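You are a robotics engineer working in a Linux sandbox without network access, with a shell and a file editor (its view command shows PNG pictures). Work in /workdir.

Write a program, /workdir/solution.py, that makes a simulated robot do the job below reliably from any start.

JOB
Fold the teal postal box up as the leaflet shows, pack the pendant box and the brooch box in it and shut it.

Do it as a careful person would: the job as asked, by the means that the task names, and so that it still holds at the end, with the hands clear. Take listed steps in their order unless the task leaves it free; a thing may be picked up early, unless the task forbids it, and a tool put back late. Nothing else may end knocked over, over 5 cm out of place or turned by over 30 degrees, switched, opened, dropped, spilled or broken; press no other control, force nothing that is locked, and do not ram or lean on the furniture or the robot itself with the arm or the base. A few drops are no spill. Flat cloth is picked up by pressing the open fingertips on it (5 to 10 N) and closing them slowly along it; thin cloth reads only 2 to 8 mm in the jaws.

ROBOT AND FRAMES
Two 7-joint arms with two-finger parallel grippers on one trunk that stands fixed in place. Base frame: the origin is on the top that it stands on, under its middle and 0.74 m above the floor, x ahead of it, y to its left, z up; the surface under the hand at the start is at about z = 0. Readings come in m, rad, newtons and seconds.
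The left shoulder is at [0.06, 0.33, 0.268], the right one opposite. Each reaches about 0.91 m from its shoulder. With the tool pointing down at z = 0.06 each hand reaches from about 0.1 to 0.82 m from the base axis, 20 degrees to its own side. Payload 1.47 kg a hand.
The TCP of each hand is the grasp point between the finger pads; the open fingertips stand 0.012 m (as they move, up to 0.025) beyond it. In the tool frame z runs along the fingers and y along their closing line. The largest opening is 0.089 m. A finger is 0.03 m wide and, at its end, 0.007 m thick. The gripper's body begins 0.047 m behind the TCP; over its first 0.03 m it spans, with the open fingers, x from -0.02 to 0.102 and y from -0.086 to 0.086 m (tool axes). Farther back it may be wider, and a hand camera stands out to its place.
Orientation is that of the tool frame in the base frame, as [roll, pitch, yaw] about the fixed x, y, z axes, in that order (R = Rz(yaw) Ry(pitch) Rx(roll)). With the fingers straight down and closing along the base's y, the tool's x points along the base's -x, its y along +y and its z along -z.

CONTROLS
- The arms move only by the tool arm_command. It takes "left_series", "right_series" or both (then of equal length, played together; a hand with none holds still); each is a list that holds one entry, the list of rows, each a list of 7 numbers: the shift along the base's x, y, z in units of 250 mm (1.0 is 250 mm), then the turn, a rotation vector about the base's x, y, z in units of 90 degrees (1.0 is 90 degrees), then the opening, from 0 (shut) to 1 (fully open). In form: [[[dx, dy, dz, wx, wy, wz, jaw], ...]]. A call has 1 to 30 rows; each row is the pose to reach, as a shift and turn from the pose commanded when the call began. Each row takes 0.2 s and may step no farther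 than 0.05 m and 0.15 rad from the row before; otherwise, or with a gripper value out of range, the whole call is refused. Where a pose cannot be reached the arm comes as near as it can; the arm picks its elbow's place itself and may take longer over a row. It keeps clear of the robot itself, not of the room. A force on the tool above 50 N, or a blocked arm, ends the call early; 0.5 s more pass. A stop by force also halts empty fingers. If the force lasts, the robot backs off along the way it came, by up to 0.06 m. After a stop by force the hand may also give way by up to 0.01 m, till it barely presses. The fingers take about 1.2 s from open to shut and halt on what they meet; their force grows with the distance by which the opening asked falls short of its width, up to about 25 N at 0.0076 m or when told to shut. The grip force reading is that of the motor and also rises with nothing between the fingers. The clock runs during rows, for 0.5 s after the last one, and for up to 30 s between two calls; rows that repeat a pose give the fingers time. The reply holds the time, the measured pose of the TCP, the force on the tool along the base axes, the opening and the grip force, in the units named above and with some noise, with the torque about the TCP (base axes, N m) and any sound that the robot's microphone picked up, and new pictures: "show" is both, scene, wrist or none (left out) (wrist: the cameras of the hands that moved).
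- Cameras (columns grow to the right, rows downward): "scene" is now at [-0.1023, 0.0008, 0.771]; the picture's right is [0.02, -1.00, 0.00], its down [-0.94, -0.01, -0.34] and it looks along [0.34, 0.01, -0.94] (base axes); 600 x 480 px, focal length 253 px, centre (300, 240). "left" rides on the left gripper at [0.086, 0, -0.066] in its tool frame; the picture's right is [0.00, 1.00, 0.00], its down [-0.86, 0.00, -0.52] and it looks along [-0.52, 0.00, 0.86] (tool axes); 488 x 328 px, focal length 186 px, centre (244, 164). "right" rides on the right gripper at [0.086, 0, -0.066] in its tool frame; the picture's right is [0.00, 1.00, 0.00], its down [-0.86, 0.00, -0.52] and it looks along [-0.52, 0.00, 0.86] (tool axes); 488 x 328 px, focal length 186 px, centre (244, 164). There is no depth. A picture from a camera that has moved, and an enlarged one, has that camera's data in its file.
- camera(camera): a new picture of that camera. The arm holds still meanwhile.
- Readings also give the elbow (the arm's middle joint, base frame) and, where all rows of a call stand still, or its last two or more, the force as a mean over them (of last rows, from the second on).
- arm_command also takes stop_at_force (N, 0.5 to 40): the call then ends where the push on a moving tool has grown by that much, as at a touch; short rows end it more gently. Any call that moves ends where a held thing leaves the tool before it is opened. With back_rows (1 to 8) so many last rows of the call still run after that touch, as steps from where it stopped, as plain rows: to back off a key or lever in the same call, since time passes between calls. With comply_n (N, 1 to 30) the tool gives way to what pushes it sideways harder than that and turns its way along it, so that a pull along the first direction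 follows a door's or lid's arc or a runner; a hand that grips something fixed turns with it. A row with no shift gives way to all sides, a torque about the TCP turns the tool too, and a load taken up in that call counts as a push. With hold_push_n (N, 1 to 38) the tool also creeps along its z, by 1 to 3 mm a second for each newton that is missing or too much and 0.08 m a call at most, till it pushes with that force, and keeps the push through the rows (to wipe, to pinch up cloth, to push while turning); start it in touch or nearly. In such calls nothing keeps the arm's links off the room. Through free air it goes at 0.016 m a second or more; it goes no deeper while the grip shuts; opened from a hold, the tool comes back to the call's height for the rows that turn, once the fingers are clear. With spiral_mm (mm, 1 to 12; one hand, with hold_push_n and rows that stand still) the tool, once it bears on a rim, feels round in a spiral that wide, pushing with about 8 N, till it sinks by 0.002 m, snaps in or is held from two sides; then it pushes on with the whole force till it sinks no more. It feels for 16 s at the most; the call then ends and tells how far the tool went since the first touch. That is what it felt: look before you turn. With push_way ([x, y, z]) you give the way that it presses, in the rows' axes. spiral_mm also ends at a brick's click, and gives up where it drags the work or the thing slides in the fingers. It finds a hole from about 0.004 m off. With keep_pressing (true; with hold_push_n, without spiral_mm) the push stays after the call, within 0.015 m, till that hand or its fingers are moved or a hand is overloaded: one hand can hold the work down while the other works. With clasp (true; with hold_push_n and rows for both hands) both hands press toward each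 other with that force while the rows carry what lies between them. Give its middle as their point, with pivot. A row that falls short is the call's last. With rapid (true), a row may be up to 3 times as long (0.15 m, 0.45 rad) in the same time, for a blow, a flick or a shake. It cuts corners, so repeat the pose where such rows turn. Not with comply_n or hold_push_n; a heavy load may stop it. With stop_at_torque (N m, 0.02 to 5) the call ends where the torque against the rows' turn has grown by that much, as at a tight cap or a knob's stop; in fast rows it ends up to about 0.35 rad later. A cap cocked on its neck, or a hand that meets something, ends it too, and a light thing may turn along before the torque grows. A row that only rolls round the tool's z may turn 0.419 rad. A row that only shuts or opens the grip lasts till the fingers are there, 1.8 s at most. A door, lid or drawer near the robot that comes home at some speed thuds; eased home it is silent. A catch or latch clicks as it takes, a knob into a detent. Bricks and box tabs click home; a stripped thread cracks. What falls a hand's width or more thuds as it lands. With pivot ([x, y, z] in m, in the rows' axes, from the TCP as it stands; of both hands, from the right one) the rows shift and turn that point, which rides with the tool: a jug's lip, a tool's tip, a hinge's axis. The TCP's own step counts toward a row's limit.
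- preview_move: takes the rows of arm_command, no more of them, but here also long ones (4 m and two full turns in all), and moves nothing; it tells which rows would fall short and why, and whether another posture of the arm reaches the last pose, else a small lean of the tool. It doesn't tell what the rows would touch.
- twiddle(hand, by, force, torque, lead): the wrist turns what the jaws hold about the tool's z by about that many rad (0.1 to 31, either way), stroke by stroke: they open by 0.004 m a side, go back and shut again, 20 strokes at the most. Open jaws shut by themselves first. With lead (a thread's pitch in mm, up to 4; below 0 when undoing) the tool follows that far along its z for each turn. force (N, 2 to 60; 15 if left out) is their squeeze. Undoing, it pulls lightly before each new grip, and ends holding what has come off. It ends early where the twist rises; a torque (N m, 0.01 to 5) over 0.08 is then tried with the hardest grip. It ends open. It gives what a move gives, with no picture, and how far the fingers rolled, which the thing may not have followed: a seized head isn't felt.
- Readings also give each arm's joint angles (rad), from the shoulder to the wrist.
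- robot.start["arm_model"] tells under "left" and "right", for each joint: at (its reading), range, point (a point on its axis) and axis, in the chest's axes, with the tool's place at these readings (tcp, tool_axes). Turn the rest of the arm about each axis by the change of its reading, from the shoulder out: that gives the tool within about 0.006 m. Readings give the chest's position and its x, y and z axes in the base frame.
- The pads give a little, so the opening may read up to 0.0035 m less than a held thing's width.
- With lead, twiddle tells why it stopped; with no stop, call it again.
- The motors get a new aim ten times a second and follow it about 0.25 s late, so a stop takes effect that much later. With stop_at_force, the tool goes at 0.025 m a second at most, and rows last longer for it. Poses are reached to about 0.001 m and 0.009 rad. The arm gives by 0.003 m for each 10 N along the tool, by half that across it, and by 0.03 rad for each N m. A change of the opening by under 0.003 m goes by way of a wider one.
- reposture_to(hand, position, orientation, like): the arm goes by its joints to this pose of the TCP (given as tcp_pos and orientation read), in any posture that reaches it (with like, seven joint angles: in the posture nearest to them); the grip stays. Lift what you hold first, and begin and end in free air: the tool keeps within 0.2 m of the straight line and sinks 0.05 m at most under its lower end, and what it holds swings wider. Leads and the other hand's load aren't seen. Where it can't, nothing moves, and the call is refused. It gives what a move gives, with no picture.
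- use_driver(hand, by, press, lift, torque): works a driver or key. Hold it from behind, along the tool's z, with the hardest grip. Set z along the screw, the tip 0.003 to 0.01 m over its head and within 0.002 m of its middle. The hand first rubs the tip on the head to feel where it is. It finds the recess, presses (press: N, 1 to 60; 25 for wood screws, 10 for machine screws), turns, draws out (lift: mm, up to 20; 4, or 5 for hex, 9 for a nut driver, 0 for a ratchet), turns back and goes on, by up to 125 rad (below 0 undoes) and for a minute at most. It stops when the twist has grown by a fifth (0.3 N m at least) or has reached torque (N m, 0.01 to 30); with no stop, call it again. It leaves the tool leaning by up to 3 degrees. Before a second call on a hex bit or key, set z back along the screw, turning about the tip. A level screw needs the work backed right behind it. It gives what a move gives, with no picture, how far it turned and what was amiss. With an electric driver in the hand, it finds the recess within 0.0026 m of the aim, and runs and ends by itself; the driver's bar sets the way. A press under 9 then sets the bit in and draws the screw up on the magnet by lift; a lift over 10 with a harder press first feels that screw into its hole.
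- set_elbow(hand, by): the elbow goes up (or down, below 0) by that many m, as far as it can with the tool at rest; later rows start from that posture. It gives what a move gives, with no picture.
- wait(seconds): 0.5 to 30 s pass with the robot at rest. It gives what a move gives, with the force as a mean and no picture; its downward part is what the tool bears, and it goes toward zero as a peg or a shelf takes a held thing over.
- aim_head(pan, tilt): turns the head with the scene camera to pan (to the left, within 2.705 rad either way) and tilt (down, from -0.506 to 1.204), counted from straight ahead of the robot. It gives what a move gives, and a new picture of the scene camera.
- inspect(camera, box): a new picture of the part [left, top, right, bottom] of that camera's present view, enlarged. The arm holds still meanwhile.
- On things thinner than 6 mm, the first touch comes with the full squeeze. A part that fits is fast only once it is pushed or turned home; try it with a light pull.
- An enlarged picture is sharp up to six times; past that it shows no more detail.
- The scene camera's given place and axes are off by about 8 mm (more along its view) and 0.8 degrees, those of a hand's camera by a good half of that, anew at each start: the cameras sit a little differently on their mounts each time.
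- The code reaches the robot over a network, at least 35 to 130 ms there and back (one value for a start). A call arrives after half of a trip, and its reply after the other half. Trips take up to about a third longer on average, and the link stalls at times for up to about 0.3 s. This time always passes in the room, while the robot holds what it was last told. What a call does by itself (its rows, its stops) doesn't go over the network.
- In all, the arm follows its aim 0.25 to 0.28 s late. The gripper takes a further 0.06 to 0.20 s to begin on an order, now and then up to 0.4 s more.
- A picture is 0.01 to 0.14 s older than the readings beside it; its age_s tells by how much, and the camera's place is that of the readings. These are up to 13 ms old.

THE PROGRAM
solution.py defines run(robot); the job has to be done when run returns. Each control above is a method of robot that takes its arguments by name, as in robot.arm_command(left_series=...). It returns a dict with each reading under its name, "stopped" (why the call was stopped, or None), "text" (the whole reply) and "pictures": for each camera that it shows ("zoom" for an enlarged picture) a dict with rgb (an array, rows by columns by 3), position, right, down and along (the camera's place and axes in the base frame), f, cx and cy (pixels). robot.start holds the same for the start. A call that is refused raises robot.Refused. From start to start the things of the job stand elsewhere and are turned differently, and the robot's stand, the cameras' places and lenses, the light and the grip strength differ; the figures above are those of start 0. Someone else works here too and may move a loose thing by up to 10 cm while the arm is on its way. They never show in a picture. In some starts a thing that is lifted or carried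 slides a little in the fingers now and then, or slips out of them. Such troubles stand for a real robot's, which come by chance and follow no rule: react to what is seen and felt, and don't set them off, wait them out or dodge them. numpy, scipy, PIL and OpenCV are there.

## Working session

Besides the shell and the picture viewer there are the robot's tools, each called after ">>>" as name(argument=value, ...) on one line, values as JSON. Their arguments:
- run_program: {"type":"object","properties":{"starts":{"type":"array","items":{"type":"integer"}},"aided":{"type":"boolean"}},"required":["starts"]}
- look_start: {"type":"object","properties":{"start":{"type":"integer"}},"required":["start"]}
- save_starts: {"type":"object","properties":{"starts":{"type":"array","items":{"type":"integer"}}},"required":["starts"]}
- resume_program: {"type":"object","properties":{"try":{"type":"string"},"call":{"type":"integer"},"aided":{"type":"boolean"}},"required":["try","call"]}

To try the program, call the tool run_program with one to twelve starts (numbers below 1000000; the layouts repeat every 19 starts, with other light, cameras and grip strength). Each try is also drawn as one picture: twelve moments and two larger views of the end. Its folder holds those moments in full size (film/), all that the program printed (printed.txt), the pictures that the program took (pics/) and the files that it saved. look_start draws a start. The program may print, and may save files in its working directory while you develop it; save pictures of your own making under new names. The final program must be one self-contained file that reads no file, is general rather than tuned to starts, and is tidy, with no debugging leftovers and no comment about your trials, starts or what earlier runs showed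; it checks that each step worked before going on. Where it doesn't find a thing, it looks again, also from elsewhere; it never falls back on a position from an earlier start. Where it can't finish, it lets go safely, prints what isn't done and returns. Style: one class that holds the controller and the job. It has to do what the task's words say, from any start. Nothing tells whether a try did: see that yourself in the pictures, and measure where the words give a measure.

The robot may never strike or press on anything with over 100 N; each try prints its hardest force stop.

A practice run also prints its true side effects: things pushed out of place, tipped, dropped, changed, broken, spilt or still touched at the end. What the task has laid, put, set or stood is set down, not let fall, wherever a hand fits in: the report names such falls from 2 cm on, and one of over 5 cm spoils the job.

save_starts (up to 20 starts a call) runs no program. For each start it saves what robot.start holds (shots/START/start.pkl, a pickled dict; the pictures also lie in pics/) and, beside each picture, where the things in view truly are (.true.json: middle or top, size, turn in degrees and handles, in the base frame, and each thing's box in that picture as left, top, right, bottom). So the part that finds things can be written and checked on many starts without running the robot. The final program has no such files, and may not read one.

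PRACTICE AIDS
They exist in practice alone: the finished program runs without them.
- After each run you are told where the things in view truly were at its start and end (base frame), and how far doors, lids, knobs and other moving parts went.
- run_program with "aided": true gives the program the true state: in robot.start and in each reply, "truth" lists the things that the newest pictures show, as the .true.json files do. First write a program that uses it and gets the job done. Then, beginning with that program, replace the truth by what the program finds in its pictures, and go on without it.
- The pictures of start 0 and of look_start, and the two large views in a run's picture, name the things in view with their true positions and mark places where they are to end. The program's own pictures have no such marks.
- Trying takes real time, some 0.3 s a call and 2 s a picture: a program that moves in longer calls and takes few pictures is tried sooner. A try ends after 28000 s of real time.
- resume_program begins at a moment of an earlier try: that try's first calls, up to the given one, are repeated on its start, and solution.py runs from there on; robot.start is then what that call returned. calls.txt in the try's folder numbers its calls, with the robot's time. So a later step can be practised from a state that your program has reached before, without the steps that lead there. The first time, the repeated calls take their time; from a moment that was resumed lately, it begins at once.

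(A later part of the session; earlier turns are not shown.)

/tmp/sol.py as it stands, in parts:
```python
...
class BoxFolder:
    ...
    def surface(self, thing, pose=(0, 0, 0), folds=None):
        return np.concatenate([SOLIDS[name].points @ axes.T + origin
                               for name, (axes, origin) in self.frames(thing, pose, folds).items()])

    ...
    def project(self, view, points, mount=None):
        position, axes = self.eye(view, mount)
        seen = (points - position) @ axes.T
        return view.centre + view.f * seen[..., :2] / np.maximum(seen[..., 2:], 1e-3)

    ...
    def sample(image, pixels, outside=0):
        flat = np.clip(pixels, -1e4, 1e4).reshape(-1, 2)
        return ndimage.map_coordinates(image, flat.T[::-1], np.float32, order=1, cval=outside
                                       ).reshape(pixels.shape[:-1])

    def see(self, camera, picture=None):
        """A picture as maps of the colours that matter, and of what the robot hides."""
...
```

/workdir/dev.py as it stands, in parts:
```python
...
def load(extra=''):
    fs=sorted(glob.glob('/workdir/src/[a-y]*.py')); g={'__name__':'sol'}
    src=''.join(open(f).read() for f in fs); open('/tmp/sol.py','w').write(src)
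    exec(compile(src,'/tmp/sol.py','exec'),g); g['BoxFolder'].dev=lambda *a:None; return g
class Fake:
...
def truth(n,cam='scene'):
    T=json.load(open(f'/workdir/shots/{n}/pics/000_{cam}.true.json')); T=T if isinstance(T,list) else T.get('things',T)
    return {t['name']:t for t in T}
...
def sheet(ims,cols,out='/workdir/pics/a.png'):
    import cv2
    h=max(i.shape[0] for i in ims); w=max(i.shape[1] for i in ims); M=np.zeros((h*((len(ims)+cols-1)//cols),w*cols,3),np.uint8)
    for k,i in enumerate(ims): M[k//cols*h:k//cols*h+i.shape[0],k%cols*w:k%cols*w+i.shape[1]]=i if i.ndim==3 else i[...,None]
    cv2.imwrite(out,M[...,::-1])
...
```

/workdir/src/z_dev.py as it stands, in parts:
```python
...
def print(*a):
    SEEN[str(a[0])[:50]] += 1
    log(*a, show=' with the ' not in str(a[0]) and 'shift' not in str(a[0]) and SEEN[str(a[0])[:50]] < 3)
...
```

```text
truly, at the start (base frame, m): teal postal box middle [0.184, -0.001, 0.002], turned 81.0 degrees; pendant box middle [0.2, -0.292, 0.009], turned 168.0 degrees; teal postal box inside top [0.182, -0.001, 0.003], turned 81.0 degrees; brooch box middle [0.102, 0.219, 0.009], turned 59.0 degrees; teal postal box left front ear middle [0.254, -0.123, 0.002], turned to -0.0 degrees (shut 90.0, open 0.0); teal postal box inner wall middle [0.32, -0.023, 0.002], turned to -0.0 degrees (shut 90.0, open 0.0); teal postal box wall top middle [0.295, -0.019, 0.002], turned to -0.0 degrees (shut 90.0, open 0.0); teal postal box right front ear middle [0.29, 0.092, 0.002], turned to -0.0 degrees (shut 90.0, open 0.0); teal postal box front wall middle [0.27, -0.015, 0.002], turned to -0.0 degrees (shut 90.0, open 0.0); teal postal box left side middle [0.166, -0.109, 0.002], turned to 0.0 degrees (shut 90.0, open 0.0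); teal postal box right side middle [0.202, 0.107, 0.002], turned to 0.0 degrees (shut 90.0, open 0.0); teal postal box right back ear middle [0.117, 0.121, 0.002], turned to 0.0 degrees (shut 90.0, open 0.0); teal postal box left back ear middle [0.081, -0.094, 0.002], turned to 0.0 degrees (shut 90.0, open 0.0); teal postal box back wall middle [0.098, 0.013, 0.002], turned to -0.0 degrees (shut 90.0, open 0.0)
truly, at the end (base frame, m): teal postal box inside top [0.26, 0.06, 0.003], turned -11.0 degrees; teal postal box back wall middle [0.272, 0.123, 0.024], turned to 87.3 degrees (shut 90.0, open 0.0); teal postal box lid middle [0.261, 0.066, 0.045], turned to 94.0 degrees (shut 90.0, open 0.0); teal postal box right lid wing middle [0.34, 0.048, 0.029], turned to 94.0 degrees (shut 90.0, open 0.0); teal postal box right side middle [0.345, 0.043, 0.024], turned to 89.8 degrees (shut 90.0, open 0.0); teal postal box left lid wing middle [0.181, 0.078, 0.029], turned to 93.7 degrees (shut 90.0, open 0.0); teal postal box left side middle [0.175, 0.075, 0.024], turned to 89.4 degrees (shut 90.0, open 0.0); teal postal box wall top middle [0.249, -0.001, 0.047], turned to 82.1 degrees (shut 90.0, open 0.0); teal postal box lid flap middle [0.25, 0.007, 0.026], turned to 85.6 degrees (shut 90.0, open 0.0); teal postal box inner wall middle [0.249, 0.002, 0.025], turned to 97.0 degrees (shut 90.0, open 0.0); teal postal box front wall middle [0.248, -0.005, 0.024], turned to 89.4 degrees (shut 90.0, open 0.0)
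truly, parts that move: teal postal box left front ear turns from 90 (shut) to 0 (open) degrees: -0 at the start, -7.7 to 161 on the way, 89.6 at the end; teal postal box inner wall turns from 90 (shut) to 0 (open) degrees: -0 at the start, -0 to 108.1 on the way, 97 at the end; teal postal box wall top turns from 90 (shut) to 0 (open) degrees: -0 at the start, -0 to 98.2 on the way, 82.1 at the end; teal postal box right front ear turns from 90 (shut) to 0 (open) degrees: -0 at the start, -9.1 to 161 on the way, 89.6 at the end; teal postal box front wall turns from 90 (shut) to 0 (open) degrees: -0 at the start, -0 to 90.6 on the way, 89.4 at the end; teal postal box left side turns from 90 (shut) to 0 (open) degrees: 0 at the start, 0 to 138.1 on the way, 89.4 at the end; teal postal box right side turns from 90 (shut) to 0 (open) degrees: 0 at the start, 0 to 138.8 on the way, 89.8 at the end; teal postal box right back ear turns from 90 (shut) to 0 (open) degrees: 0 at the start, -9.1 to 168.5 on the way, 89.4 at the end
fold the right side with the left hand
fold the left side with the left hand
fold the left side with the left hand
fold the left front ear with the left hand
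fold the right front ear with the right hand
fold the right back ear with the left hand
fold the left back ear with the right hand
fold the left side with the left hand
curl the front wall with the left hand
lock the front wall with the left hand
fold the back wall with the left hand
fold the back wall with the left hand
fold the left wing with the right hand
fold the right wing with the right hand
fold the flap with the left hand
set the body down with the left hand
pack the pendant box with the left hand
pack the brooch box with the left hand
shut the lid with the left hand
The postal box is folded, packed and shut.

start 537: the program ran to its end; ended at 1454 s after 727 calls; force stops 0; side effects: none; picture: runs/090_start537/film.png
truly, at the start (base frame, m): teal postal box middle [0.14, 0.089, 0.002], turned -80.0 degrees; pendant box middle [0.26, 0.307, 0.009], turned -58.0 degrees; teal postal box inside top [0.142, 0.089, 0.003], turned -80.0 degrees; brooch box middle [0.054, -0.207, 0.009], turned 90.0 degrees; postal box leaflet middle [0.537, 0.116, 0.133], turned -83.0 degrees; teal postal box lid flap middle [0.382, 0.131, 0.002], turned to 0.0 degrees (shut 90.0, open 0.0); teal postal box right lid wing middle [0.326, 0.021, 0.002], turned to 0.0 degrees (shut 90.0, open 0.0); teal postal box lid middle [0.306, 0.118, 0.002], turned to -0.0 degrees (shut 90.0, open 0.0); teal postal box right back ear middle [0.244, -0.003, 0.002], turned to 0.0 degrees (shut 90.0, open 0.0); teal postal box back wall middle [0.226, 0.104, 0.002], turned to -0.0 degrees (shut 90.0, open 0.0); teal postal box left lid wing middle [0.292, 0.216, 0.002], turned to 0.0 degrees (shut 90.0, open 0.0); teal postal box right side middle [0.159,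 -0.018, 0.002], turned to 0.0 degrees (shut 90.0, open 0.0); teal postal box left back ear middle [0.207, 0.211, 0.002], turned to 0.0 degrees (shut 90.0, open 0.0)
truly, at the end (base frame, m): teal postal box inside top [0.26, -0.236, 0.003], turned 11.0 degrees; teal postal box wall top middle [0.273, -0.298, 0.047], turned to 82.3 degrees (shut 90.0, open 0.0); teal postal box lid middle [0.259, -0.231, 0.045], turned to 94.1 degrees (shut 90.0, open 0.0); teal postal box right lid wing middle [0.339, -0.217, 0.028], turned to 94.0 degrees (shut 90.0, open 0.0); teal postal box lid flap middle [0.271, -0.29, 0.025], turned to 85.4 degrees (shut 90.0, open 0.0); teal postal box inner wall middle [0.272, -0.294, 0.025], turned to 96.7 degrees (shut 90.0, open 0.0); teal postal box front wall middle [0.274, -0.301, 0.024], turned to 89.4 degrees (shut 90.0, open 0.0); teal postal box right side middle [0.346, -0.221, 0.024], turned to 89.7 degrees (shut 90.0, open 0.0); teal postal box back wall middle [0.248, -0.174, 0.024], turned to 87.3 degrees (shut 90.0, open 0.0); teal postal box left side middle [0.176, -0.255, 0.024], turned to 89.4 degrees (shut 90.0, open 0.0); postal box leaflet middle [0.537, 0.116, 0.133], turned -83.0 degrees
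truly, parts that move: teal postal box lid flap turns from 90 (shut) to 0 (open) degrees: 0 at the start, 0 to 95.4 on the way, 85.4 at the end; teal postal box right lid wing turns from 90 (shut) to 0 (open) degrees: 0 at the start, 0 to 170.1 on the way, 94 at the end; teal postal box lid turns from 90 (shut) to 0 (open) degrees: -0 at the start, -0.1 to 94.2 on the way, 94.1 at the end; teal postal box right back ear turns from 90 (shut) to 0 (open) degrees: 0 at the start, -11.6 to 167.6 on the way, 89.4 at the end; teal postal box back wall turns from 90 (shut) to 0 (open) degrees: -0 at the start, -0.1 to 90.6 on the way, 87.3 at the end; teal postal box left lid wing turns from 90 (shut) to 0 (open) degrees: 0 at the start, 0 to 169.9 on the way, 93.5 at the end; teal postal box right side turns from 90 (shut) to 0 (open) degrees: 0 at the start, 0 to 140 on the way, 89.7 at the end; teal postal box left back ear turns from 90 (shut) to 0 (open) degrees: 0 at the start, -10 to 167.5 on the way, 89.4 at the end
fold the right side with the right hand
fold the left side with the right hand
fold the left side with the right hand
fold the left front ear with the right hand
fold the left back ear with the right hand
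fold the right front ear with the right hand
fold the right back ear with the left hand
fold the left side with the left hand
fold the right side with the left hand
curl the front wall with the right hand
lock the front wall with the right hand
fold the back wall with the right hand
fold the left wing with the left hand
fold the right wing with the left hand
fold the flap with the left hand
set the body down with the right hand
pack the pendant box with the left hand
pack the brooch box with the right hand
  setback: the fingers closed to 0 mm, not to 50 mm
pack the brooch box with the right hand
shut the lid with the left hand
The postal box is folded, packed and shut.
```

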